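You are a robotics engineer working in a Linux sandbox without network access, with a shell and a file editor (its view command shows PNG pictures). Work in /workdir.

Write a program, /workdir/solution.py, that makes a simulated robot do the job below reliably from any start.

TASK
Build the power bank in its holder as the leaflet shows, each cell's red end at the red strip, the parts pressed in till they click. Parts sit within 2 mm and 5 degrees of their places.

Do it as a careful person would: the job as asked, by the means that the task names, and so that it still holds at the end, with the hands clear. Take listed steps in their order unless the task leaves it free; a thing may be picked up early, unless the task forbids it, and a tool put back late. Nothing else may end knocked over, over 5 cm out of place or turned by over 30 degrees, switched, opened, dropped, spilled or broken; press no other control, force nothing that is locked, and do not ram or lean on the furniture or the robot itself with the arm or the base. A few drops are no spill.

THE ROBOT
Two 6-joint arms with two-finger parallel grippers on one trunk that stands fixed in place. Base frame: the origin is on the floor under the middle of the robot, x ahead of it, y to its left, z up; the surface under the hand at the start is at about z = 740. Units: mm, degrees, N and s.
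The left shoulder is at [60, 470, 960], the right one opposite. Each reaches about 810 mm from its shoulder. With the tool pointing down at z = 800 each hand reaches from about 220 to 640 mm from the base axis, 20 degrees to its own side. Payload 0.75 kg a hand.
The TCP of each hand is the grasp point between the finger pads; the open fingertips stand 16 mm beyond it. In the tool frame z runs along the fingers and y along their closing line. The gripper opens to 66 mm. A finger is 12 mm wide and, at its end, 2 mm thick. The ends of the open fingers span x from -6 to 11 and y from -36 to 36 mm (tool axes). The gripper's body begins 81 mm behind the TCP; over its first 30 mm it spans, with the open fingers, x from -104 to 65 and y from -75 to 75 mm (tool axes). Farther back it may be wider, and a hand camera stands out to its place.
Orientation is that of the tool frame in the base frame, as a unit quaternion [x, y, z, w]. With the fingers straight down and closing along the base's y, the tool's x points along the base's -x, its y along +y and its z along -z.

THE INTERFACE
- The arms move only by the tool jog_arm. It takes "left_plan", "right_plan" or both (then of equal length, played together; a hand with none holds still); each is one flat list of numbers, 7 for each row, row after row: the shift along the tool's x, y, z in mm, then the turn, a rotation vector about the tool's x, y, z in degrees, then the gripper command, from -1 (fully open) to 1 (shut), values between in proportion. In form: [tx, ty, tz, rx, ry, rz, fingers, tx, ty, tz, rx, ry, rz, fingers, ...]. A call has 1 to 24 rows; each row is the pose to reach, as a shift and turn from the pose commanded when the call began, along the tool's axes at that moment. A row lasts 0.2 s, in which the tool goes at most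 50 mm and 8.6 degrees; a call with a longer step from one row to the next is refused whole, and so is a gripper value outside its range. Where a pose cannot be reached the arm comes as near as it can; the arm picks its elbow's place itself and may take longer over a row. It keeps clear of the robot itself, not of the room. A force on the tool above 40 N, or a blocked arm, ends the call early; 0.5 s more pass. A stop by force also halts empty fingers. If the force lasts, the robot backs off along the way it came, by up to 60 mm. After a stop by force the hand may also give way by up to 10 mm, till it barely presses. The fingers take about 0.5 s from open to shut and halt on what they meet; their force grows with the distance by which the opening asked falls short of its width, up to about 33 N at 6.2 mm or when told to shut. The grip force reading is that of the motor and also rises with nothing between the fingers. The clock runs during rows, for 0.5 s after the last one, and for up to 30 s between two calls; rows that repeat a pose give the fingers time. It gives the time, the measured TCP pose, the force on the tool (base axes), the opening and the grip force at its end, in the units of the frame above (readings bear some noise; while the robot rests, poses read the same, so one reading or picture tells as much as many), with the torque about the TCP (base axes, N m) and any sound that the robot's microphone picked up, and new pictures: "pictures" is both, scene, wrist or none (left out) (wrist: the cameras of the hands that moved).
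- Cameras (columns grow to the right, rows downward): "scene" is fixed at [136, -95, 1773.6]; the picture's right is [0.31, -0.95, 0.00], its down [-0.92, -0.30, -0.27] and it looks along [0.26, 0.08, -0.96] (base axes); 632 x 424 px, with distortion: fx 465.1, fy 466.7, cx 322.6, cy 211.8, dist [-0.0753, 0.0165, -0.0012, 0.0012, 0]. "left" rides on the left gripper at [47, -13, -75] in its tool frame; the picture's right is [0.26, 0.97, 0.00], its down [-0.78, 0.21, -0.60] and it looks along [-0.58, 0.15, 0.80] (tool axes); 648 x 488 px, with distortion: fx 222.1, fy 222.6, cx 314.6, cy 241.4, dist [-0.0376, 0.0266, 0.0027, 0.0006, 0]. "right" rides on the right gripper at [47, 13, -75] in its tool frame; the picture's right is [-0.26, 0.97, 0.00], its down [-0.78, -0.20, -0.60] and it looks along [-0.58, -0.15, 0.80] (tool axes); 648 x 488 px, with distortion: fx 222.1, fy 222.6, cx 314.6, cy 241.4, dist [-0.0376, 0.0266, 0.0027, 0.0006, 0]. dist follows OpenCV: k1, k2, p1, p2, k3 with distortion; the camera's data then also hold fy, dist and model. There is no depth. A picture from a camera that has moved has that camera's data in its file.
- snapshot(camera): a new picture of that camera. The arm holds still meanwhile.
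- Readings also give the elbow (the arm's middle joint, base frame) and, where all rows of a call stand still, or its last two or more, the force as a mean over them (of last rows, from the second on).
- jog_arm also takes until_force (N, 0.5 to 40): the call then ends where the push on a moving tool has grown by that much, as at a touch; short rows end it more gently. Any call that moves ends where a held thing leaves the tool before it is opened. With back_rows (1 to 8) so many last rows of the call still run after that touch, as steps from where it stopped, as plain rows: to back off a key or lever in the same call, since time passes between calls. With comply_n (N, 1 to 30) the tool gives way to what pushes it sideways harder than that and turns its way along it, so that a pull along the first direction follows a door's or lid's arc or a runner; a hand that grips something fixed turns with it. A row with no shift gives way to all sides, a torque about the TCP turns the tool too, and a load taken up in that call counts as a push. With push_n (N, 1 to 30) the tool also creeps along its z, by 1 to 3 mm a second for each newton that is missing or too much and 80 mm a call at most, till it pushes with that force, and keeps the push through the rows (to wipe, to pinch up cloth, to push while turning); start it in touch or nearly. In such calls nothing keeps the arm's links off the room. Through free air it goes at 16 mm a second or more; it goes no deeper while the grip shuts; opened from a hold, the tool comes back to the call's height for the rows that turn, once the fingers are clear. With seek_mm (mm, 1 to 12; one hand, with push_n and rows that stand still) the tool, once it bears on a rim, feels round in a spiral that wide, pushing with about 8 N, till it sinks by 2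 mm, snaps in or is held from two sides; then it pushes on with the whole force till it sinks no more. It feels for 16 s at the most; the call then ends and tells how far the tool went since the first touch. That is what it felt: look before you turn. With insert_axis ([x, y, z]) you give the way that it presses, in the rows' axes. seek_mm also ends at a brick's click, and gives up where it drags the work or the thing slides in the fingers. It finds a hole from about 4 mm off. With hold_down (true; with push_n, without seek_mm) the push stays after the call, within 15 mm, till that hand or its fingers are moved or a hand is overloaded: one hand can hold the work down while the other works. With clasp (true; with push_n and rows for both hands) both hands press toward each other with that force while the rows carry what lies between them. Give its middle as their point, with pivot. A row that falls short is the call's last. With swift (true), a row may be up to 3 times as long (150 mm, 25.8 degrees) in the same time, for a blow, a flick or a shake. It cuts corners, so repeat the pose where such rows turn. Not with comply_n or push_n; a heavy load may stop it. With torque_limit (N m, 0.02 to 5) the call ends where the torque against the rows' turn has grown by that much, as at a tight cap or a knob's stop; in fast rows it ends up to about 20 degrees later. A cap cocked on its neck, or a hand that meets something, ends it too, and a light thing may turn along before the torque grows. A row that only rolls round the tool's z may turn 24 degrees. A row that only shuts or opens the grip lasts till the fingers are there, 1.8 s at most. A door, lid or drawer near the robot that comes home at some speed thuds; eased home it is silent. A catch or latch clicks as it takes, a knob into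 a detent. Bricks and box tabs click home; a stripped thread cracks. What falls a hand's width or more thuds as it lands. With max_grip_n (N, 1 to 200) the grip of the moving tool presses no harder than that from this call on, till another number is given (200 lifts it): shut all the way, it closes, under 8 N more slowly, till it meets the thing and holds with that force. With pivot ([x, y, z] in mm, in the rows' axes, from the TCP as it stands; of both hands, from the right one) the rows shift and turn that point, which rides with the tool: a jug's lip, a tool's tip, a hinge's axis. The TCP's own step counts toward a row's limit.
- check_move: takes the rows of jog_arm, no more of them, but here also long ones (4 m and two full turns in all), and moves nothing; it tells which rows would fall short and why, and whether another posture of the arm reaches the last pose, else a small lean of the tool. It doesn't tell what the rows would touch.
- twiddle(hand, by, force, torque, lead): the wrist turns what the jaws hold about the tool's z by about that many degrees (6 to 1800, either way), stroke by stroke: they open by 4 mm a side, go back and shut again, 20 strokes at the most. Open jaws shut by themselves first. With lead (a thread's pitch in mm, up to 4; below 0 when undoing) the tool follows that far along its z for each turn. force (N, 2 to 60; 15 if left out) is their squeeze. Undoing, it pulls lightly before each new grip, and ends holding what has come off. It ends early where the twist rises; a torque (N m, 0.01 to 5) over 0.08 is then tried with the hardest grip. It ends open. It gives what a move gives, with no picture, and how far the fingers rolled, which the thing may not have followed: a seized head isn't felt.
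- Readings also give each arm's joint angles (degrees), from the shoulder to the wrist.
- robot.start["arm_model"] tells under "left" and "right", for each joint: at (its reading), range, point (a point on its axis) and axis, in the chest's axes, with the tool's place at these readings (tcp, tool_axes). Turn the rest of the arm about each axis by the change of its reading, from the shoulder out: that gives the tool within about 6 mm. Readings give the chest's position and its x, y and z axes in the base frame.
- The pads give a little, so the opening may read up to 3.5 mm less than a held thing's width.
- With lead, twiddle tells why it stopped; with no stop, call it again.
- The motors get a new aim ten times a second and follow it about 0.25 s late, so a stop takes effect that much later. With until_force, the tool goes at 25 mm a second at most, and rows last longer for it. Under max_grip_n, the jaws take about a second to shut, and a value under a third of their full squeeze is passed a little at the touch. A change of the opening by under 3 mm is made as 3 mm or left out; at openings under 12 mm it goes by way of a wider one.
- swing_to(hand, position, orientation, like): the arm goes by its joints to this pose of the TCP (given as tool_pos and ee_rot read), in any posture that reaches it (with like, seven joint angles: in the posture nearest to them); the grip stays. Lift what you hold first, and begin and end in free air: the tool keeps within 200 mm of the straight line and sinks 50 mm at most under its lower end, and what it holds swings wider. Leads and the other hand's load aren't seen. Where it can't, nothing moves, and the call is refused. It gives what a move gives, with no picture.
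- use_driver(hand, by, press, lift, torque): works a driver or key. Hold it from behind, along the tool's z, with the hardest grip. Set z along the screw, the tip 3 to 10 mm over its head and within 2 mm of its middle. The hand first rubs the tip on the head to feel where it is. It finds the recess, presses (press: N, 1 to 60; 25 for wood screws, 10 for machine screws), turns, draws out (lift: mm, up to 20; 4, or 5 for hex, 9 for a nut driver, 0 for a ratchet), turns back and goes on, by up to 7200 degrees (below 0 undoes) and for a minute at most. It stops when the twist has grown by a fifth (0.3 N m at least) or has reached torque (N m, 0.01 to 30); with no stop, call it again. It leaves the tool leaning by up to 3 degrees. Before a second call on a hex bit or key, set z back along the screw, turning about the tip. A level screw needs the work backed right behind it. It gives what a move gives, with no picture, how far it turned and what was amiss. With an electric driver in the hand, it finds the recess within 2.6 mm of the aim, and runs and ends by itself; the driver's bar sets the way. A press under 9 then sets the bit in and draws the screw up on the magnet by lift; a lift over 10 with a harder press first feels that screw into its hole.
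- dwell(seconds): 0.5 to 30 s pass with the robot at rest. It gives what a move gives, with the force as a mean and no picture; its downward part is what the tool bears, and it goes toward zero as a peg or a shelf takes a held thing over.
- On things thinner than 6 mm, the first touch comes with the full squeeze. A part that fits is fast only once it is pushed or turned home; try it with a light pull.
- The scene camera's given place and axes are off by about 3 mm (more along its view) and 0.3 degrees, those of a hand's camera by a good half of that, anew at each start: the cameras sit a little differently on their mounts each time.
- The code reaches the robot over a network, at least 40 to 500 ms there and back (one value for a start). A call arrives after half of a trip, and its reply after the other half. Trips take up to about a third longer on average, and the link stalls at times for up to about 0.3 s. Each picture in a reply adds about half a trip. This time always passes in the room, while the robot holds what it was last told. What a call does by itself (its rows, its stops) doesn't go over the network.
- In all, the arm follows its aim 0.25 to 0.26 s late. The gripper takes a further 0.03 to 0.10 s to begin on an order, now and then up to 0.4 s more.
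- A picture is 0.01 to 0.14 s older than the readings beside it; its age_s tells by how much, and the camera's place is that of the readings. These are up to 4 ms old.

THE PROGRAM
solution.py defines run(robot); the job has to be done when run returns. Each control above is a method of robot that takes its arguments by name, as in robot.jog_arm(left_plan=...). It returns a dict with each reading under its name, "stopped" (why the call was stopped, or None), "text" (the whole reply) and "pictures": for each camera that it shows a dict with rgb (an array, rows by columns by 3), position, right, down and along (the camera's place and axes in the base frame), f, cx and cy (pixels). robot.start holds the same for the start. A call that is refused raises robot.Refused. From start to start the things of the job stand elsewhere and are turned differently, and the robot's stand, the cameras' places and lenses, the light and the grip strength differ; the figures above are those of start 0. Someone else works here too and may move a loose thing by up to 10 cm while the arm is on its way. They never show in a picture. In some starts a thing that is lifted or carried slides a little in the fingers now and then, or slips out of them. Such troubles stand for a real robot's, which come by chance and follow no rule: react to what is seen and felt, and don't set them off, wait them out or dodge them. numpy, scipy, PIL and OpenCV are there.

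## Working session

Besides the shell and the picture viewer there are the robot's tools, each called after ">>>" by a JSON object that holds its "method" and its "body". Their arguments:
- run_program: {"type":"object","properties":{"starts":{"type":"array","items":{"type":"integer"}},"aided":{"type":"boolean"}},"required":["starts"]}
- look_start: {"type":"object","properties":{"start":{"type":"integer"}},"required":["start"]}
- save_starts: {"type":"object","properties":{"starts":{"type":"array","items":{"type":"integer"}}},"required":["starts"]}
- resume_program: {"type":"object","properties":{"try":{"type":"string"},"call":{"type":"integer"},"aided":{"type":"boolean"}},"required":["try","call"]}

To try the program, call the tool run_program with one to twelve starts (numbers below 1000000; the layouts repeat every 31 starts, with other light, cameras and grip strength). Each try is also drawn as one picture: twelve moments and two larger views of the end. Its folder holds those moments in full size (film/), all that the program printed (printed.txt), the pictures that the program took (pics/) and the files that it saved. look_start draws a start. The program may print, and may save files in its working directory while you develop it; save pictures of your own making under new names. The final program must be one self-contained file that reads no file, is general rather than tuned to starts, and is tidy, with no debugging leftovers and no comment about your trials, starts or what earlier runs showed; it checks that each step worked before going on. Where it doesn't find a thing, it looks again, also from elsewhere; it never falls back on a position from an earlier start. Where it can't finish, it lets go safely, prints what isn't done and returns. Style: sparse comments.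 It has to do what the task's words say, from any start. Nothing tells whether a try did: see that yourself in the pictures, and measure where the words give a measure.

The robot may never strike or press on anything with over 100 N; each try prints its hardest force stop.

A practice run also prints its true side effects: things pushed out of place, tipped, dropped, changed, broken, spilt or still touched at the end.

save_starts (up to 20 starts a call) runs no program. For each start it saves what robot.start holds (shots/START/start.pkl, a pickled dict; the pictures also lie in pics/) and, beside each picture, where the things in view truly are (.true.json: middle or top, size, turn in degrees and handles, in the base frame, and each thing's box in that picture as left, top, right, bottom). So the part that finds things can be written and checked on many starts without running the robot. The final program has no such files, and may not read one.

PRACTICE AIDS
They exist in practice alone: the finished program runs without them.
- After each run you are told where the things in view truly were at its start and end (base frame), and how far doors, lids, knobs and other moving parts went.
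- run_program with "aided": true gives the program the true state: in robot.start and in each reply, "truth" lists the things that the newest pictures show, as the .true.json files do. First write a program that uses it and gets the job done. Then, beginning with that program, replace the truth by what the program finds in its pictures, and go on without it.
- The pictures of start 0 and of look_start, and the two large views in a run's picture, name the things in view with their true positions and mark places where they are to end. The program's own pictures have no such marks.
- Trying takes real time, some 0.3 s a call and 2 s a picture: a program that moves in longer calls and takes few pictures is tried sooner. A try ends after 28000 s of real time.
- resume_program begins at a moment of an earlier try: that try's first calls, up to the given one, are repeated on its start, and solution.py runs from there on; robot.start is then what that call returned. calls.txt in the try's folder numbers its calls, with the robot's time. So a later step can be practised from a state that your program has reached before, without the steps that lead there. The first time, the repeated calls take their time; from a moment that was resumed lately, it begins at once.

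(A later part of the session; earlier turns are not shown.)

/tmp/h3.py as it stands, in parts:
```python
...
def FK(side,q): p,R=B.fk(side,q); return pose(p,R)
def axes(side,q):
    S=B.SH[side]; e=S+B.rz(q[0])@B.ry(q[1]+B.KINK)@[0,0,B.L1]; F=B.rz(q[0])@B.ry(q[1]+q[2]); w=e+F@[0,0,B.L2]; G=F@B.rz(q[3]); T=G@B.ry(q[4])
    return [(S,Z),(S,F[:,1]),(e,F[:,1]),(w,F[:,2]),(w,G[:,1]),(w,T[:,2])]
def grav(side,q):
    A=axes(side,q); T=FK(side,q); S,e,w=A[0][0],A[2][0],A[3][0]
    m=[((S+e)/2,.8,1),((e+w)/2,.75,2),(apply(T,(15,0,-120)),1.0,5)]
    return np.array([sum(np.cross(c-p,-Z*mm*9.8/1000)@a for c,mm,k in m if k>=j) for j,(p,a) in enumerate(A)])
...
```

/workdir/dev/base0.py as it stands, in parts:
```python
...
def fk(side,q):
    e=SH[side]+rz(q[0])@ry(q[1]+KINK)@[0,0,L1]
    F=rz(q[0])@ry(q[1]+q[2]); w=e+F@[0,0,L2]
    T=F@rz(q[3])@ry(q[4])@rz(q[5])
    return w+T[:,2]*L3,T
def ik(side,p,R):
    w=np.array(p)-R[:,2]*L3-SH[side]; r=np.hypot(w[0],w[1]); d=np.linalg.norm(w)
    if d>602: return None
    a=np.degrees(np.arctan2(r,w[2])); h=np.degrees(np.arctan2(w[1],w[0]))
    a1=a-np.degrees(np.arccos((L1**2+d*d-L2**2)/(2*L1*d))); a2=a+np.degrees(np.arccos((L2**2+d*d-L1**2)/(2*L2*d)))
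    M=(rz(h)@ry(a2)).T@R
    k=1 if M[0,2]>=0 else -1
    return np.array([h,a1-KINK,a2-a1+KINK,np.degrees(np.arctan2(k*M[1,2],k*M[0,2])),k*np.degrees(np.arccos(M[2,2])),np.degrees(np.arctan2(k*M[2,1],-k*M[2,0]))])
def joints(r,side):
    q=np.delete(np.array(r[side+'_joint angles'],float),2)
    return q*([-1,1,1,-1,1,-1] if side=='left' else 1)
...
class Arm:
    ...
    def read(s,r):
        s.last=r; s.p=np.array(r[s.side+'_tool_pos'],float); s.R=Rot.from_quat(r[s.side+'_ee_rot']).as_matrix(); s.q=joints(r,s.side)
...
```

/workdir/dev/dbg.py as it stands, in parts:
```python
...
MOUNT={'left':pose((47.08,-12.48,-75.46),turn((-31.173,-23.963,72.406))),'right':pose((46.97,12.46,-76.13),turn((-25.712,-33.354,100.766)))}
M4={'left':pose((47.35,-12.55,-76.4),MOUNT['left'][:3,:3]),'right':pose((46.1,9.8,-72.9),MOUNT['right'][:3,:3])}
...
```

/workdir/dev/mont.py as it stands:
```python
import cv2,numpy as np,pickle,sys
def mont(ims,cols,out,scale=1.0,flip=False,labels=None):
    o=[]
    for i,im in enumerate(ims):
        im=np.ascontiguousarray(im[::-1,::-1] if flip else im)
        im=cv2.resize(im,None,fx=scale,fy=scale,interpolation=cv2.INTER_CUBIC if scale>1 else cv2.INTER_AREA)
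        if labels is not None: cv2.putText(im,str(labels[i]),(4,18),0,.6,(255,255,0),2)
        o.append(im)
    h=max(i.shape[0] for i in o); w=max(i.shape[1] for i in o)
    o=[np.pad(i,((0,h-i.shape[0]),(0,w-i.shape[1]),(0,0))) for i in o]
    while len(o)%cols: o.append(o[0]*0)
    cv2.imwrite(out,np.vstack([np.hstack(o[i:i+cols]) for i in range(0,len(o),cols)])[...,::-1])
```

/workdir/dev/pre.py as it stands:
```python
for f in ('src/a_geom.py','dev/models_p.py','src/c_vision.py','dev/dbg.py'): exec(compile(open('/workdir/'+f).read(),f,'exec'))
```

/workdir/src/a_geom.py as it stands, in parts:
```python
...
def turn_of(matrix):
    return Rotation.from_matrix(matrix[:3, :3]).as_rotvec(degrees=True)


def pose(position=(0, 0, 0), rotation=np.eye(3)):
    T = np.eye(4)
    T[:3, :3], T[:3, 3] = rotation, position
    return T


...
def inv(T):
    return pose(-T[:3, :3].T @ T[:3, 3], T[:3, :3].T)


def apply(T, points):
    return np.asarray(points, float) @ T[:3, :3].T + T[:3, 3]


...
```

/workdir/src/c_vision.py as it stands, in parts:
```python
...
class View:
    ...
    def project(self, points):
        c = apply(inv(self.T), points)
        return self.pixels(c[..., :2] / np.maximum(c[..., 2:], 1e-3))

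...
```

```bash
cd /workdir; cat > /tmp/h4.py <<'E'
exec(open('/tmp/h3.py').read().split("for side in")[0])
from scipy.spatial.transform import Rotation as Rot
rows={'left':[],'right':[]}
for run in ('006','007'):
    log=pickle.load(open(f'runs/{run}_start4/log.pkl','rb')); last={}
    for i,r in enumerate(log):
        if 'side' not in r or 'cp' not in r or r['side']+'_tool_pos' not in r: continue
        s=r['side']; q=B.ik(s,r[s+'_tool_pos'],Rot.from_quat(r[s+'_ee_rot']).as_matrix()); u=B.ik(s,r['cp'],r['cR'])
        if q is None or u is None or r['stopped']: last.pop(s,0); continue
        if s in last: rows[s].append((run,i,q,u,q-last[s][0],u-last[s][1],r['t']-last[s][2],np.r_[r[s+'_wrist_force'],r[s+'_ft_torque']]))
        last[s]=(q,u,r['t'])
for s in rows:
    R=[x for x in rows[s] if abs(x[2]-x[3]).max()<4 and not (x[0]=='007' and x[1]>137)]
    q,u,dq,du=(np.array([x[k] for x in R]) for k in (2,3,4,5)); g=np.array([grav(s,x) for x in q]); e=q-u
    for j in range(6):
        m=(abs(dq[:,j])>.5)&(dq[:,j]*du[:,j]>0); sg=np.sign(dq[m,j])
        if m.sum()<5: continue
        A=np.c_[np.ones(m.sum()),g[m,j],-sg,-sg*abs(g[m,j])]; x=np.linalg.lstsq(A,e[m,j],rcond=1e-3)[0]
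        print(s,j,m.sum(),x,'rms %.2f'%(A@x-e[m,j]).std(),'g range',g[m,j].min().round(1),g[m,j].max().round(1))
    # stiffness from force reading
    tau=[]
    for x in R:
        T=FK(s,x[2]); F,M=x[7][:3],x[7][3:]
        tau.append([(np.cross(T[:3,3]-p,F)/1000+M)@a for p,a in axes(s,x[2])])
    tau=np.array(tau)
    for j in range(6):
        A=np.c_[e[:,j],np.ones(len(e)),g[:,j]]; x=np.linalg.lstsq(A,tau[:,j],rcond=1e-3)[0]; print('  K',j,x,'rms %.2f of %.2f'%((A@x-tau[:,j]).std(),tau[:,j].std()))
for x in rows['right']:
    if x[0]=='007' and 36<x[1]<86: print(x[1],'du',x[5],'dq',x[4],'e',x[2]-x[3],round(x[6],1))
E
python /tmp/h4.py
```

```text
left 0 18 [-0.02  0.    0.27  0.  ] rms 0.15 g range 0.0 0.0
left 1 25 [-0.98  0.15  0.22  0.04] rms 0.32 g range 3.5 9.4
left 2 27 [ 0.36 -0.18  0.5  -0.04] rms 0.30 g range 2.9 4.0
left 4 28 [ 0.29  0.65  0.19 -1.04] rms 0.25 g range -0.2 0.3
left 5 40 [-0.11 -0.35  0.39  1.11] rms 0.30 g range -0.0 0.0
  K 0 [ 0.7  -0.05  0.  ] rms 0.33 of 0.38
  K 1 [-0.21 -0.65  0.1 ] rms 0.66 of 0.68
  K 2 [ 3.81 -4.96  1.76] rms 1.82 of 2.39
  K 3 [ 0.07 -0.05  0.26] rms 0.16 of 0.16
  K 4 [ 2.26 -0.59 -3.07] rms 1.50 of 1.63
  K 5 [0.2  0.02 0.64] rms 0.06 of 0.12
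right 0 33 [0.01 0.   0.28 0.  ] rms 0.15 g range 0.0 0.0
right 1 44 [-1.06  0.14  0.23  0.04] rms 0.25 g range 5.7 10.5
right 2 70 [-0.15 -0.03  0.5  -0.03] rms 0.37 g range 2.5 4.6
right 3 16 [  0.15 -45.39  -0.2   47.87] rms 0.54 g range -0.1 0.1
right 4 55 [ 0.2   0.39  0.04 -0.25] rms 0.29 g range -0.2 0.8
right 5 56 [-0.09  0.35  0.4  -1.69] rms 0.59 g range -0.1 0.1
  K 0 [ 1.04 -0.04  0.  ] rms 0.32 of 0.44
  K 1 [0.06 0.03 0.03] rms 1.08 of 1.08
  K 2 [ 3.49 -4.53  1.52] rms 2.14 of 2.82
  K 3 [-0.1   0.    0.18] rms 0.12 of 0.12
  K 4 [-0.34  0.35 -0.89] rms 1.88 of 1.89
  K 5 [ 0.1 -0.   1.1] rms 0.05 of 0.08
37 du [   8.74   42.34  -49.95   -0.      2.61 -100.  ] dq [  7.97  42.31 -51.3   -0.3    3.55 -99.88] e [-0.2   0.01 -0.49  0.2   0.77  0.33] 4.0
38 du [-0.12  0.21 -0.41  0.08  0.2  -0.17] dq [ 0.05  0.15 -0.12  0.04 -0.01 -0.19] e [-0.03 -0.04 -0.19  0.16  0.55  0.31] 1.2
39 du [-0.12  0.21 -0.42  0.08  0.21 -0.17] dq [ 0.02  0.27 -0.43  0.16  0.01 -0.34] e [ 0.11  0.02 -0.21  0.24  0.35  0.14] 1.1
40 du [-0.12  0.21 -0.42  0.08  0.21 -0.17] dq [ 0.01  0.23 -0.69  0.01  0.43 -0.04] e [ 0.23  0.04 -0.48  0.17  0.57  0.26] 1.2
41 du [-0.12  0.21 -0.42  0.08  0.21 -0.16] dq [-0.01  0.27 -0.49 -0.12  0.28 -0.04] e [ 0.34  0.1  -0.54 -0.03  0.64  0.38] 1.0
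42 du [-0.12  0.22 -0.43  0.07  0.21 -0.16] dq [-0.05  0.08 -0.29  0.06  0.22 -0.19] e [ 0.41 -0.04 -0.41 -0.04  0.65  0.35] 1.2
43 du [-0.12  0.22 -0.43  0.07  0.22 -0.16] dq [-0.04  0.32 -0.69 -0.01  0.36  0.08] e [ 0.49  0.06 -0.66 -0.12  0.79  0.59] 1.0
44 du [-0.12  0.22 -0.44  0.07  0.22 -0.16] dq [-0.2   0.18 -0.46  0.12  0.28 -0.27] e [ 0.41  0.02 -0.69 -0.07  0.85  0.48] 1.3
45 du [-0.12  0.22 -0.44  0.07  0.22 -0.16] dq [-0.1   0.19 -0.25  0.06  0.06 -0.14] e [ 0.42 -0.01 -0.49 -0.08  0.69  0.5 ] 1.0
46 du [ 0.12 -0.22  0.44 -0.07 -0.22  0.16] dq [-0.04  0.01 -0.02  0.02  0.01 -0.05] e [ 0.27  0.22 -0.95  0.01  0.93  0.29] 1.3
47 du [ 0.12 -0.22  0.44 -0.07 -0.22  0.16] dq [ 0.03 -0.    0.02 -0.09 -0.12  0.08] e [ 0.18  0.44 -1.38  0.    1.03  0.21] 1.1
48 du [ 0.12 -0.22  0.43 -0.07 -0.22  0.16] dq [-0.02  0.02  0.49 -0.   -0.26 -0.02] e [ 0.04  0.68 -1.32  0.07  0.99  0.03] 1.2
49 du [ 0.12 -0.22  0.43 -0.07 -0.21  0.16] dq [ 0.04 -0.11  0.51 -0.24 -0.46  0.18] e [-0.04  0.78 -1.24 -0.09  0.74  0.04] 1.1
50 du [ 0.12 -0.21  0.42 -0.08 -0.21  0.16] dq [-0.05  0.06  0.72  0.3  -0.34 -0.19] e [-0.21  1.05 -0.94  0.28  0.61 -0.31] 1.3
51 du [ 0.12 -0.21  0.42 -0.08 -0.21  0.17] dq [-0.01 -0.02  0.13  0.01 -0.11 -0.02] e [-0.34  1.24 -1.23  0.36  0.71 -0.49] 1.0
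52 du [ 0.12 -0.21  0.42 -0.08 -0.21  0.17] dq [ 0.01 -0.1   0.75 -0.03 -0.38  0.07] e [-0.45  1.35 -0.9   0.41  0.54 -0.59] 1.1
53 du [ 0.12 -0.21  0.41 -0.08 -0.2   0.17] dq [ 0.06 -0.22  0.69 -0.17 -0.31  0.32] e [-0.51  1.33 -0.62  0.32  0.43 -0.43] 1.1
54 du [ 0.12 -0.21  0.41 -0.08 -0.2   0.17] dq [ 0.1   0.    0.02 -0.01 -0.03 -0.05] e [-0.53  1.54 -1.01  0.38  0.6  -0.65] 1.1
55 du [ 0.12 -0.2   0.4  -0.08 -0.2   0.17] dq [ 0.25 -0.24  0.44 -0.16 -0.2   0.35] e [-0.4   1.51 -0.97  0.3   0.6  -0.47] 1.1
56 du [ 0.12 -0.2   0.4  -0.08 -0.2   0.17] dq [ 0.21 -0.22  0.37 -0.4  -0.22  0.57] e [-0.31  1.49 -1.01 -0.01  0.59 -0.07] 1.2
57 du [ 0.12 -0.2   0.4  -0.08 -0.2   0.17] dq [ 0.11 -0.25  0.41 -0.07 -0.16  0.15] e [-0.32  1.45 -1.    0.    0.62 -0.1 ] 1.1
58 du [ 0.12 -0.2   0.39 -0.08 -0.19  0.18] dq [ 0.11 -0.12  0.41 -0.07 -0.29  0.15] e [-0.34  1.52 -0.97  0.01  0.52 -0.12] 1.1
59 du [ 0.12 -0.2   0.39 -0.08 -0.19  0.18] dq [ 0.11 -0.23  0.37 -0.07 -0.14  0.16] e [-0.35  1.49 -1.    0.03  0.57 -0.14] 1.1
60 du [ 0.12 -0.19  0.39 -0.09 -0.19  0.18] dq [ 0.11 -0.3   0.51 -0.08 -0.19  0.21] e [-0.37  1.38 -0.87  0.03  0.58 -0.11] 1.2
61 du [ 0.12 -0.19  0.38 -0.09 -0.19  0.18] dq [ 0.07 -0.21  0.38 -0.05 -0.17  0.1 ] e [-0.42  1.37 -0.88  0.07  0.6  -0.19] 1.1
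62 du [-0.12  0.19 -0.38  0.09  0.19 -0.18] dq [ 0.02 -0.01 -0.01 -0.01  0.01  0.02] e [-0.28  1.17 -0.5  -0.03  0.42  0.01] 1.2
63 du [-0.12  0.19 -0.39  0.09  0.19 -0.18] dq [ 0.01 -0.03  0.02 -0.01  0.01  0.01] e [-0.15  0.94 -0.09 -0.12  0.24  0.2 ] 1.1
64 du [-0.12  0.2  -0.39  0.08  0.19 -0.18] dq [ 0.01 -0.05 -0.13 -0.01  0.18  0.01] e [-0.02  0.69  0.17 -0.21  0.23  0.39] 1.2
65 du [-0.12  0.2  -0.39  0.08  0.19 -0.18] dq [-0.02  0.03 -0.39  0.19  0.29 -0.19] e [ 0.09  0.52  0.18 -0.1   0.32  0.38] 1.1
66 du [-0.12  0.2  -0.4   0.08  0.2  -0.17] dq [-0.01  0.04 -0.5   0.09  0.31 -0.07] e [ 0.2   0.36  0.08 -0.09  0.44  0.48] 1.2
67 du [-0.12  0.2  -0.4   0.08  0.2  -0.17] dq [ 0.   -0.02 -0.43  0.1   0.2  -0.32] e [ 0.32  0.14  0.04 -0.08  0.44  0.33] 1.0
68 du [-0.12  0.2  -0.4   0.08  0.2  -0.17] dq [-0.02  0.02 -0.51  0.01  0.2   0.03] e [ 0.42 -0.05 -0.06 -0.15  0.44  0.53] 1.2
69 du [-0.12  0.21 -0.41  0.08  0.2  -0.17] dq [-0.09  0.06 -0.46  0.14  0.25 -0.18] e [ 0.44 -0.19 -0.11 -0.08  0.49  0.52] 1.1
70 du [ 0.1   0.24 -0.47 -0.07  0.23  0.15] dq [-0.03  0.26 -0.43  0.02  0.17 -0.04] e [ 0.31 -0.17 -0.06  0.    0.42  0.33] 1.1
71 du [ 0.1   0.24 -0.48 -0.07  0.24  0.15] dq [ 0.03  0.41 -0.79 -0.02  0.38  0.04] e [ 0.23 -0.   -0.37  0.05  0.56  0.22] 1.1
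72 du [ 0.1   0.24 -0.48 -0.07  0.24  0.14] dq [-0.02  0.26 -0.47  0.02  0.21 -0.03] e [ 0.11  0.02 -0.36  0.14  0.54  0.05] 1.2
73 du [ 0.1   0.24 -0.49 -0.07  0.24  0.14] dq [-0.03  0.04 -0.1   0.05  0.07 -0.17] e [-0.03 -0.19  0.02  0.26  0.37 -0.27] 1.1
74 du [ 0.1   0.25 -0.49 -0.06  0.24  0.14] dq [ 0.06  0.28 -0.73 -0.19  0.5   0.18] e [-0.07 -0.16 -0.22  0.13  0.63 -0.23] 1.2
75 du [ 0.1   0.25 -0.5  -0.06  0.25  0.14] dq [-0.02  0.29 -0.37 -0.07  0.08  0.28] e [-0.2  -0.12 -0.09  0.13  0.46 -0.1 ] 1.0
76 du [ 0.1   0.25 -0.5  -0.06  0.25  0.14] dq [ 0.01  0.17 -0.4  -0.04  0.22  0.14] e [-0.29 -0.2   0.01  0.15  0.43 -0.1 ] 1.2
77 du [ 0.1   0.26 -0.51 -0.06  0.25  0.14] dq [ 0.04  0.37 -0.6  -0.02  0.24  0.05] e [-0.35 -0.09 -0.08  0.19  0.41 -0.18] 1.1
78 du [-0.1  -0.26  0.51  0.06 -0.25 -0.14] dq [ 0.05  0.07 -0.11 -0.03  0.04  0.07] e [-0.2   0.23 -0.7   0.1   0.71  0.03] 1.2
79 du [-0.1  -0.25  0.5   0.06 -0.25 -0.14] dq [-0.01 -0.02  0.14  0.12 -0.26 -0.19] e [-0.11  0.47 -1.06  0.15  0.7  -0.03] 1.1
80 du [-0.1  -0.25  0.5   0.06 -0.25 -0.14] dq [ 0.03 -0.04  0.63 -0.03 -0.34  0.06] e [ 0.03  0.68 -0.93  0.06  0.61  0.17] 1.2
81 du [-0.1  -0.25  0.49  0.06 -0.24 -0.14] dq [ 0.05 -0.07  0.4  -0.22 -0.29  0.3 ] e [ 0.18  0.86 -1.03 -0.23  0.56  0.6 ] 1.0
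82 du [-0.1  -0.24  0.49  0.07 -0.24 -0.14] dq [-0.03  0.01  0.24  0.19 -0.05 -0.25] e [ 0.26  1.11 -1.27 -0.1   0.76  0.5 ] 1.2
83 du [-0.1  -0.24  0.48  0.07 -0.24 -0.14] dq [ 0.01  0.05  0.34  0.02 -0.13 -0.11] e [ 0.37  1.41 -1.41 -0.15  0.86  0.53] 1.1
84 du [-0.1  -0.24  0.48  0.07 -0.24 -0.15] dq [-0.02 -0.1   0.81  0.02 -0.43 -0.09] e [ 0.45  1.55 -1.08 -0.2   0.67  0.58] 1.2
85 du [-0.1  -0.24  0.47  0.07 -0.23 -0.15] dq [-0.13 -0.2   0.5   0.15 -0.2  -0.22] e [ 0.43  1.58 -1.04 -0.12  0.71  0.52] 1.0
```

```bash
cd /workdir; cat > /tmp/h5.py <<'E'
exec(open('/tmp/h3.py').read().split("for side in")[0])
from scipy.spatial.transform import Rotation as Rot
log=pickle.load(open(f'runs/007_start4/log.pkl','rb')); C={o['i']:o for o in O if o['run']=='007'}
print(log[38]['pictures']['right']['position'],log[38]['pictures']['right']['right'],log[38]['right_tool_pos'],log[38]['right_ee_rot'],log[38]['right_joint angles'],log[38]['right_elbow'])
for i in range(37,70):
    r=log[i]; s='right'; u=B.ik(s,r['cp'],r['cR']); qj=B.joints(r,s); q=B.ik(s,r[s+'_tool_pos'],Rot.from_quat(r[s+'_ee_rot']).as_matrix())
    x=''
    if i in C:
        A=C[i]['T']@inv(M4[s]); Bq=C[i]['read']@inv(MOUNT[s]); x=f"vis-read {A[:3,3]-r[s+'_tool_pos']} cam-read {Bq[:3,3]-r[s+'_tool_pos']} {turn_of(A@inv(Bq))}"
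    print(i,qj[:3],(q-qj)[:3],np.array(r[s+'_tool_pos'])-r['cp'],x)
E
python /tmp/h5.py
```

```text
Traceback (most recent call last):
  File "/tmp/h5.py", line 4, in <module>
    print(log[38]['pictures']['right']['position'],log[38]['pictures']['right']['right'],log[38]['right_tool_pos'],log[38]['right_ee_rot'],log[38]['right_joint angles'],log[38]['right_elbow'])
          ~~~~~~~~~~~~~~~~~~~^^^^^^^^^
KeyError: 'right'
```

```bash
cd /workdir; sed -i 's/log\[38\]/log[39]/g' /tmp/h5.py; python /tmp/h5.py
```

```text
[413.7 -46.9 849.9] [-0.57  0.81  0.11] [471.7, 1.1, 800.6] [-0.403, 0.89, 0.091, 0.195] [48.8, 50.3, 0.0, 64.2, 0.4, 40.8, -0.2] [236.8, -268.0, 1105.9]
37 [48.7 49.8 64.8] [ 0.   -0.01  0.02] [ 1.4 -1.   1.8] vis-read [-0.81  2.4   0.55] cam-read [-0.06  0.09 -0.13] [ 1.54 -0.84  0.11]
38 [48.7 50.  64.6] [ 0.05 -0.06  0.11] [-0.4 -0.4  0.9] 
39 [48.8 50.3 64.2] [-0.03 -0.08  0.07] [-1.3  1.1  0.6] vis-read [-0.31  2.26  0.79] cam-read [ 0.37  0.04 -0.12] [ 1.57 -0.86  0.16]
40 [48.7 50.4 63.6] [ 0.07  0.05 -0.01] [-1.8  2.4  1.7] 
41 [48.7 50.8 63. ] [ 0.07 -0.08  0.1 ] [-2.4  2.9  1.4] vis-read [-0.5   2.21  0.81] cam-read [0.39 0.2  0.14] [ 1.62 -0.9   0.13]
42 [48.7 50.8 62.7] [0.02 0.   0.11] [-3.2  3.1  2. ] 
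43 [48.7 51.2 62. ] [-0.02 -0.08  0.12] [-3.3  4.   2.3] vis-read [-0.62  2.25  0.81] cam-read [0.17 0.05 0.07] [ 1.62 -0.91  0.16]
44 [48.5 51.3 61.6] [-0.02 -0.    0.06] [-2.7  3.5  2.8] 
45 [48.4 51.5 61.3] [-0.02 -0.01  0.11] [-3.1  3.3  2.2] vis-read [-0.81  2.24  0.76] cam-read [0.06 0.02 0.03] [ 1.63 -0.9   0.15]
46 [48.4 51.5 61.3] [-0.06 -0.    0.09] [-1.3  3.1  2.2] 
47 [48.3 51.5 61.4] [ 0.07 -0.01  0.01] [0.3 3.4 2.3] vis-read [-0.48  2.2   0.86] cam-read [0.45 0.13 0.04] [ 1.6  -0.88  0.14]
48 [48.3 51.5 61.9] [ 0.05  0.01 -0.01] [ 0.8  1.9 -0.6] 
49 [48.3 51.5 62.3] [ 0.09 -0.1   0.1 ] [ 1.8  1.1 -1.9] vis-read [-0.42  2.38  0.69] cam-read [0.16 0.19 0.01] [ 1.57 -0.9   0.12]
50 [48.3 51.4 63.1] [0.03 0.06 0.02] [ 1.3 -1.  -6.5] 
51 [48.3 51.4 63.2] [0.02 0.03 0.05] [ 2.7 -1.3 -6.9] vis-read [-0.45  2.22  0.84] cam-read [ 0.06 -0.1  -0.09] [ 1.56 -0.92  0.09]
52 [48.4 51.4 63.9] [-0.07 -0.07  0.1 ] [ 2.5 -3.2 -9.9] 
53 [48.4 51.2 64.5] [-0.01 -0.08  0.19] [  2.4  -4.6 -11.3] vis-read [-0.25  2.55  0.69] cam-read [0.2  0.35 0.1 ] [ 1.5  -0.93  0.06]
54 [48.5 51.2 64.6] [-0.01 -0.08  0.11] [  3.1  -3.9 -11.4] 
55 [48.8 50.9 65.2] [-0.05 -0.02 -0.05] [  2.1  -3.1 -11.2] vis-read [-0.35  2.46  0.81] cam-read [-0.19  0.17  0.23] [ 1.5  -0.81  0.03]
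56 [48.9 50.7 65.5] [ 0.06 -0.04  0.02] [  2.1  -2.7 -10.8] 
57 [49.  50.5 65.8] [ 0.06 -0.08  0.13] [  2.2  -2.8 -10.4] vis-read [-0.26  2.53  0.79] cam-read [ 0.32  0.06 -0.07] [ 1.51 -0.84  0.05]
58 [49.1 50.4 66.2] [ 0.07 -0.11  0.14] [  2.3  -2.9 -11.2] 
59 [49.2 50.1 66.6] [ 0.08 -0.03  0.11] [  2.4  -2.9 -10.8] vis-read [-0.29  2.58  0.92] cam-read [0.22 0.12 0.09] [ 1.52 -0.8   0.05]
60 [49.3 49.8 67.1] [ 0.09 -0.04  0.12] [  2.3  -3.3 -10.4] 
61 [49.4 49.6 67.5] [ 0.05 -0.05  0.1 ] [  2.7  -3.6 -10.2] vis-read [-0.42  2.64  1.03] cam-read [-0.03  0.17  0.1 ] [ 1.48 -0.73  0.05]
62 [49.4 49.5 67.5] [0.07 0.05 0.09] [  1.1  -3.5 -10.1] 
63 [49.5 49.5 67.5] [-0.02  0.01  0.12] [-0.5 -3.5 -9.9] vis-read [-0.44  2.58  1.05] cam-read [0.06 0.18 0.1 ] [ 1.5  -0.73  0.06]
64 [49.5 49.5 67.3] [-0.01 -0.04  0.19] [-1.9 -3.2 -8.8] 
65 [49.5 49.5 67. ] [-0.03 -0.01  0.1 ] [-2.8 -2.2 -7.2] vis-read [-0.42  2.39  0.7 ] cam-read [-0.03 -0.06  0.07] [ 1.58 -0.72  0.07]
66 [49.5 49.5 66.6] [-0.04  0.03  0.  ] [-3.3 -0.9 -5. ] 
67 [49.5 49.5 66.1] [-0.04  0.01  0.07] [-3.8  0.6 -2.4] vis-read [-0.47  2.48  0.63] cam-read [ 0.08  0.47 -0.02] [ 1.57 -0.74  0.09]
68 [49.4 49.6 65.6] [ 0.04 -0.07  0.06] [-3.8  2.   0.2] 
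69 [49.3 49.6 65.1] [ 0.04 -0.01  0.11] [-3.8  2.7  2. ] vis-read [-0.54  2.45  0.74] cam-read [0.17 0.27 0.2 ] [ 1.57 -0.85  0.13]
```

```bash
cd /workdir; cat dev/e1.py; python - <<'E'
import pickle,numpy as np
for s in range(0,34,3):
    r=pickle.load(open(f'shots/{s}/start.pkl','rb')); m=r['arm_model']
    print(s,r['chest position'],r['chest axes'][0],r['left_tool_pos'],r['right_tool_pos'])
print(m['right']); print([k for k in r])
E
```

```text
def run(robot):
    R=Arm(robot,'right'); L=Arm(robot,'left')
    def shot(A,p,t,ro,lift=0,pic='wrist'):
        p=np.array(p,float)
        r=A.play(A.arc(p,aim(A.side,p,t,ro),lift),pictures=pic,hold=2)
        print(len(LOG)-1,p,t,ro,'->',A.p-p,r['t'])
    shot(L,[330,400,1000],0,0); shot(R,[440,-180,860],0,0)
    for g in (-1,-.5,0,.4,.7,.9,1,-1):
        R.g=L.g=g
        R.play([(R.cp,R.cR)],hold=3,pictures='wrist'); print(len(LOG)-1,g,R.last['right_opening'],R.last['right_grip_force'])
    shot(R,[380,-120,900],65,170)
    shot(L,[470,30,880],15,0,pic='none')
    for ro in (-150,-120,-90,-60,-30,0,30,60,90,120,150):
        shot(L,[470,30,880],15,ro,pic='none'); LOG.append(dict(robot.snapshot(camera='right'),side='snap'))
    shot(L,[330,400,1000],0,0,pic='none')
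    shot(R,[380,-200,900],20,100,pic='none')
    shot(R,[470,0,800],25,0)
    p0=R.cp.copy()
    for ax in range(3):
        for d in list(range(1,9))+list(range(7,-9,-1))+list(range(-7,1)):
            p=p0.copy(); p[ax]+=d*1.5
            R.play([(p,R.cR)],pictures='wrist' if d%2==0 else 'none')
    LOG.append(dict(robot.dwell(seconds=10),side='dwell'))
    LOG.append(dict(robot.snapshot(camera='right'),side='snap'))
    shot(R,[470,0,850],25,0)
    R.g=1
    shot(R,[600,-180,850],15,0); shot(R,[600,-180,780],15,0)
    r=R.play(R.line([600,-180,730],step=5),until_force=6,pictures='wrist'); print(r['text'])
    r=R.play([(R.cp,R.cR)],hold=9,push_n=20,pictures='wrist'); print(r['text'])
    r=R.play([(R.cp,R.cR)],hold=2,pictures='wrist'); print(r['text'])
    pickle.dump(LOG,open('log.pkl','wb'))
0 [0.0, 0.0, 959.9] [1.0, -0.0002, 0.0] [364.9, 203.2, 1027.7] [325.6, -136.0, 1015.9]
3 [-0.0, -0.2, 960.1] [1.0, -0.0002, 0.0] [314.3, 162.7, 1032.9] [340.1, -90.6, 987.3]
6 [0.1, -0.2, 960.0] [1.0, 0.0, 0.0] [310.2, 733.4, 1070.6] [274.5, -89.2, 1080.5]
9 [0.0, 0.0, 959.9] [1.0, -0.0002, 0.0] [321.7, 148.3, 1023.8] [387.9, -152.8, 961.6]
12 [-0.1, 0.1, 960.0] [1.0, 0.0, 0.0] [399.8, 313.5, 1061.9] [343.9, -72.5, 960.6]
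15 [-0.2, -0.0, 960.2] [1.0, 0.0, 0.0] [354.6, 220.6, 1060.3] [332.0, -117.6, 990.7]
18 [0.1, 0.0, 960.0] [1.0, -0.0002, 0.0] [269.5, 106.6, 1067.4] [369.0, -194.5, 993.3]
21 [-0.0, 0.0, 960.0] [1.0, -0.0002, 0.0] [355.8, 219.6, 1037.9] [325.3, -136.2, 1038.5]
24 [-0.0, 0.2, 960.0] [1.0, -0.0002, 0.0] [352.4, 224.3, 1046.1] [344.9, -70.0, 1011.4]
27 [0.0, -0.2, 960.0] [1.0, 0.0, 0.0] [331.6, 123.0, 1051.4] [262.9, -120.8, 1086.5]
30 [0.0, 0.2, 960.1] [1.0, -0.0002, 0.0] [398.5, 311.1, 1025.8] [363.3, -667.9, 1030.0]
33 [-0.1, -0.1, 960.0] [1.0, -0.0002, 0.0] [371.9, 189.5, 1000.2] [339.9, -92.7, 1010.2]
{'at': [53.38, 23.5, 0.0, 66.79, 0.18, 90.98, 52.9], 'range': [[-175.0, 175.0], [-104.0, 70.0], [0.0, 0.0], [2.0, 178.0], [-175.0, 175.0], [-105.0, 126.0], [-175.0, 175.0]], 'point': [[60.0, -470.0, -48.0], [60.0, -470.0, 0.0], [60.0, -470.0, 0.0], [163.9, -330.2, 251.4], [283.2, -169.6, 250.4], [342.9, -89.4, 249.9], [341.2, -91.0, 145.1]], 'axis': [[0.0, 0.0, 1.0], [-0.8026, 0.5965, 0.0], [0.0, 0.0, 0.0], [-0.8026, 0.5965, 0.0], [0.5965, 0.8026, -0.0051], [-0.8026, 0.5965, 0.0031], [-0.0157, -0.0159, -0.9998]], 'slides': [False, False, False, False, False, False, False], 'tcp': [339.8, -92.5, 50.2], 'tool_axes': [[-0.9999, -0.0074, 0.015], [-0.0077, 0.9998, -0.0158], [-0.0149, -0.0159, -0.9998]]}
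['stopped', 'text', 't', 'left_tool_pos', 'left_ee_rot', 'left_wrist_force', 'left_ft_torque', 'left_opening', 'left_grip_force', 'left_joint angles', 'left_elbow', 'right_tool_pos', 'right_ee_rot', 'right_wrist_force', 'right_ft_torque', 'right_opening', 'right_grip_force', 'right_joint angles', 'right_elbow', 'chest position', 'chest axes', 'pictures', 'arm_model']
```

```bash
cd /workdir; cat > /tmp/h6.py <<'E'
exec(open('/tmp/h3.py').read().split("for side in")[0])
from scipy.spatial.transform import Rotation as Rot
D=[]
for run in ('005','006','007'):
    for r in pickle.load(open(f'runs/{run}_start4/log.pkl','rb')):
        s=r.get('side')
        if s and s+'_tool_pos' in r: D.append((s,B.joints(r,s),np.array(r[s+'_tool_pos']),Rot.from_quat(r[s+'_ee_rot']).as_matrix(),np.array(r[s+'_elbow'])))
def f(x):
    B.L1,B.L2,B.L3,B.KINK=x[:4]; B.SH={'left':np.array([x[4],x[5],x[6]]),'right':np.array([x[4],-x[5],x[6]])}
    o=[]
    for s,q,p,R,e in D:
        T=FK(s,q+np.r_[0,0,x[7],0,x[8],0]); o.append(np.r_[apply(T,(x[9],x[10],0))-p,turn_of(T[:3,:3]@R.T)*5,axes(s,q)[2][0]-e])
    return np.array(o).ravel()
s=least_squares(f,[305.94,300.05,199.65,11.224,60,470,959.9,0,0,0,0]); np.set_printoptions(precision=3); print(s.x,s.fun.reshape(-1,9).std(0))
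E
python /tmp/h6.py; sed -n 1,12p runs/007_start4/calls.txt | cut -c1-300
```

```text
[305.872 299.925 199.784  11.227  59.992 470.038 959.987   0.006  -0.03   -0.067   0.021] [0.289 0.264 0.329 0.315 0.318 0.372 0.326 0.325 0.323]
1 1.7 s jog_arm
2 4.1 s jog_arm
3 6.0 s jog_arm
4 7.8 s jog_arm
5 9.8 s jog_arm
6 11.8 s jog_arm
7 13.8 s jog_arm
8 15.7 s jog_arm
9 17.5 s jog_arm
10 20.2 s jog_arm
11 26.0 s jog_arm
12 29.6 s jog_arm
```

```bash
cd /workdir; cat >> dev/dbg.py <<'E'
def crop(view,c,half,scale,gam=.8):
    p=view.project(np.array(c,float)); M=np.array([[-scale,0,(p[0]+half)*scale],[0,-scale,(p[1]+half)*scale]])
    return cv2.warpAffine((255*(view.rgb/255.)**gam).astype(np.uint8),M,(int(2*half*scale),)*2,flags=cv2.INTER_CUBIC)
def cal4(r,side):
    import base0 as B
    off={'right':[-0.03,-0.33,1.01,1.15,-2.14,-0.84],'left':[0.58,0.07,-0.03,-1.76,0.4,4.51]}[side]; q=B.joints(r,side)
    v=View(r['pictures'][side]); v.T=pose(*B.fk(side,q+off))@inv(pose(*B.fk(side,q)))@v.read@inv(MOUNT[side])@M4[side]; return v
E
cat > /tmp/m.py <<'E'
exec(open('/workdir/dev/pre.py').read())
log=pickle.load(open('runs/006_start4/log.pkl','rb'))
ims=[crop(cal4(log[i],'right'),(493,-219,758),80,3) for i in (1,2,3,4,6,7)]+[crop(cal4(log[i],'right'),(516,-134,754),80,3) for i in (8,9,10,11,13,14)]
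mont(ims,4,'v/a.png')
E
python /tmp/m.py
```

```text
(no output)
```

View /workdir/v/a.png

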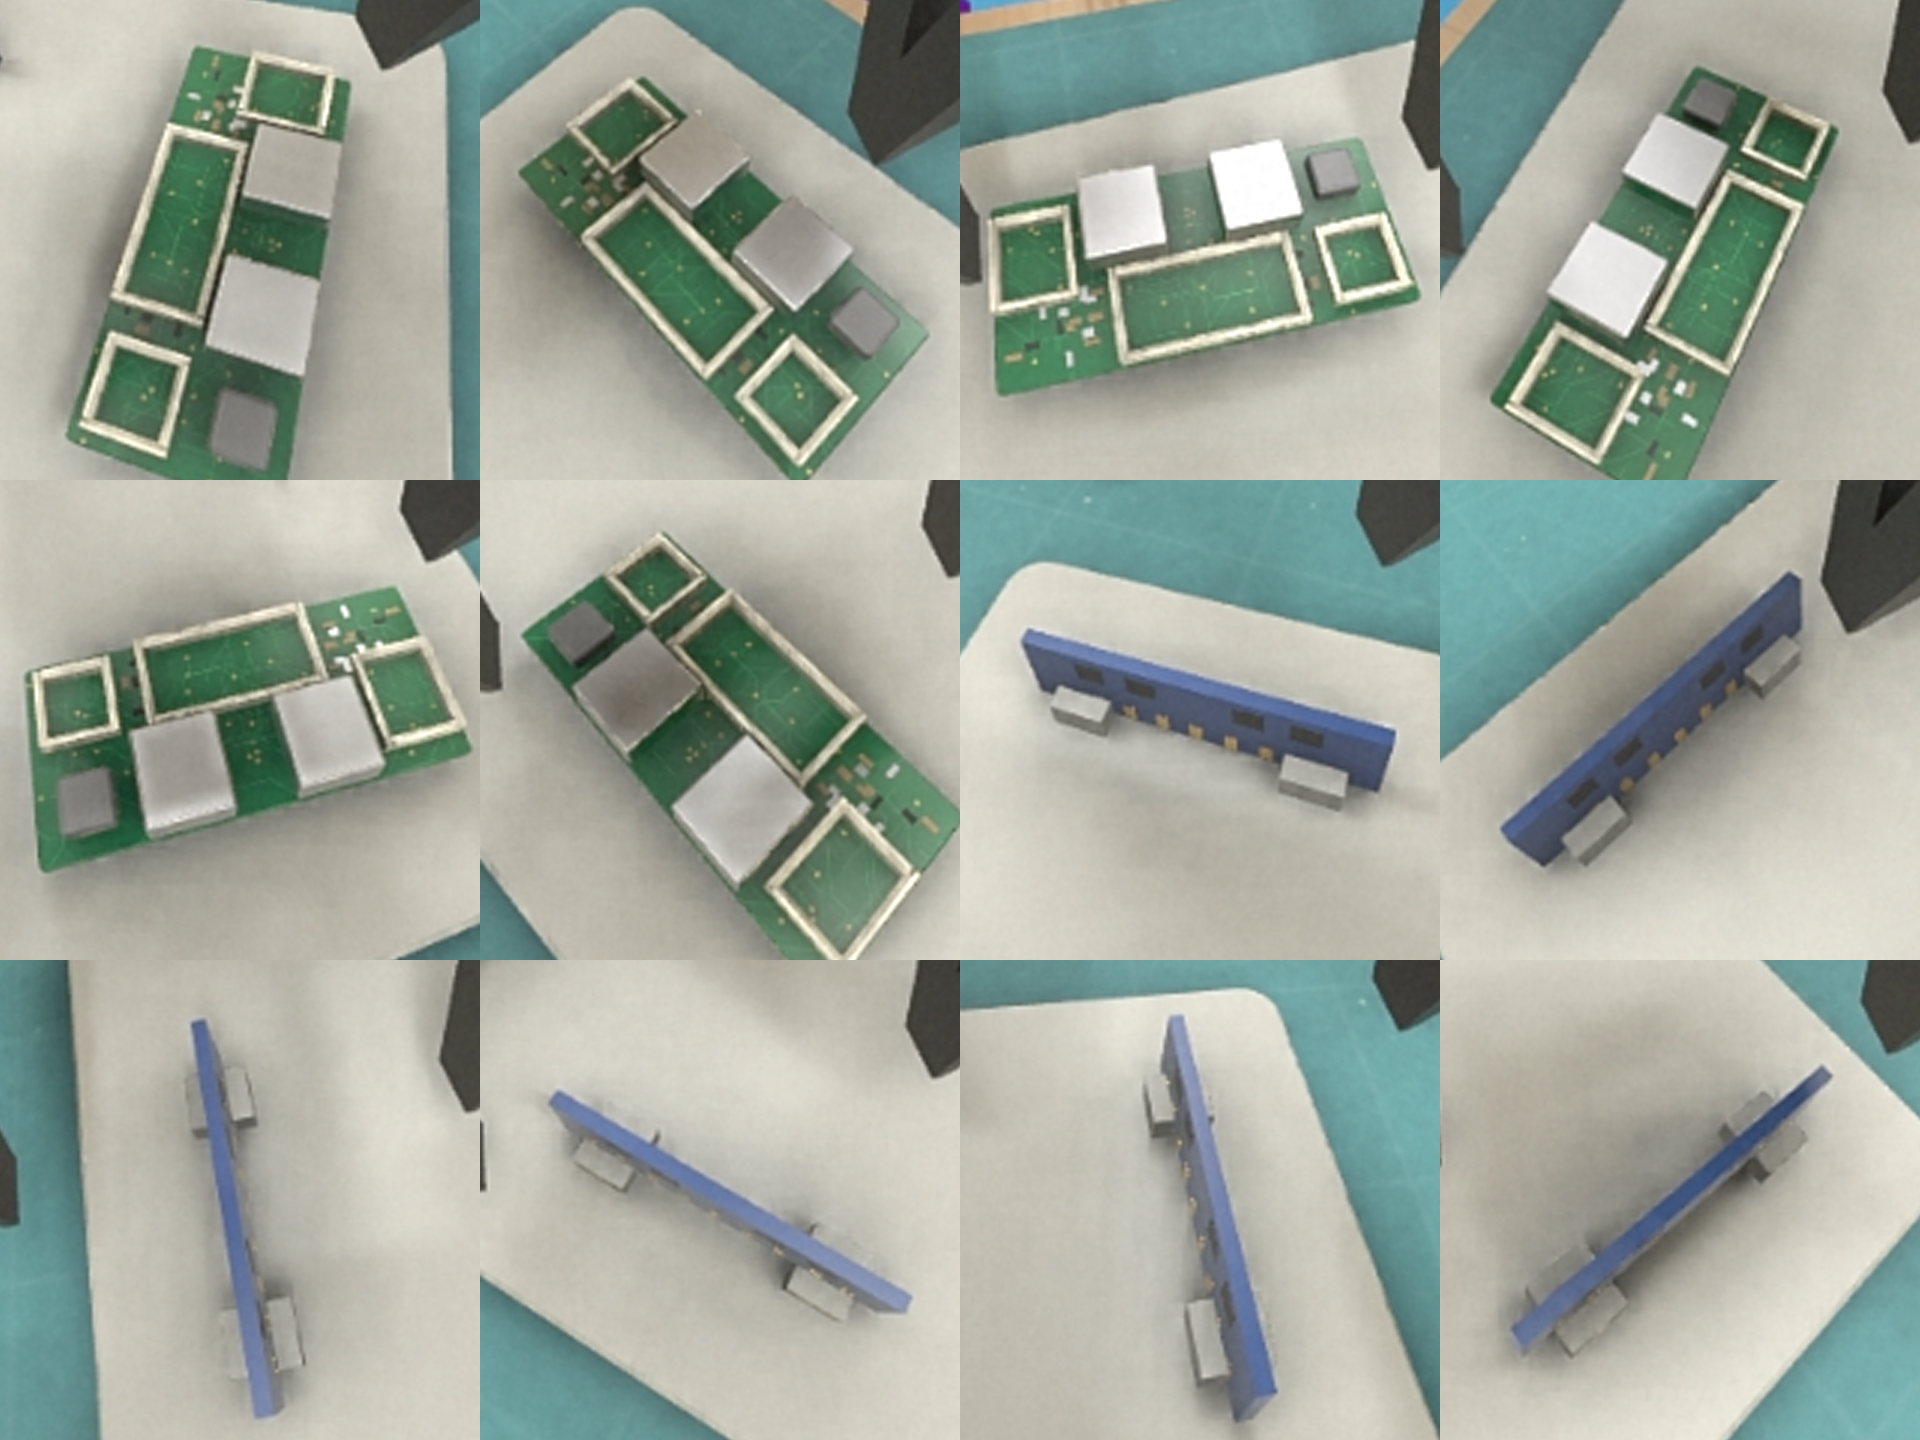

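```bash
cd /workdir; cat > /tmp/m.py <<'E'
exec(open('/workdir/dev/pre.py').read())
log=pickle.load(open('runs/006_start4/log.pkl','rb'))
ims=[crop(cal4(log[i],'right'),(370,-163,751),32,5) for i in (15,16,17,19)]+[crop(cal4(log[i],'right'),(583,-81,744),32,5) for i in (21,22,23,25)]+[crop(cal4(log[i],'right'),(390,98,745),40,4) for i in (27,28,29,31)]
ims+=[crop(cal4(log[i],'left'),(555,300,754),160,1) for i in (58,59,60,61,63,64)]+[crop(cal4(log[i],'left'),(453,300,755),80,2) for i in (65,66,67,68,70,71)]
mont(ims,6,'v/a.png')
ims=[log[i]['pictures']['right']['rgb'] for i in (46,47,48,50)]+[log[i]['pictures']['left']['rgb'] for i in (81,82)]
mont(ims,3,'v/b.png',1,True)
E
python /tmp/m.py
```

```text
(no output)
```

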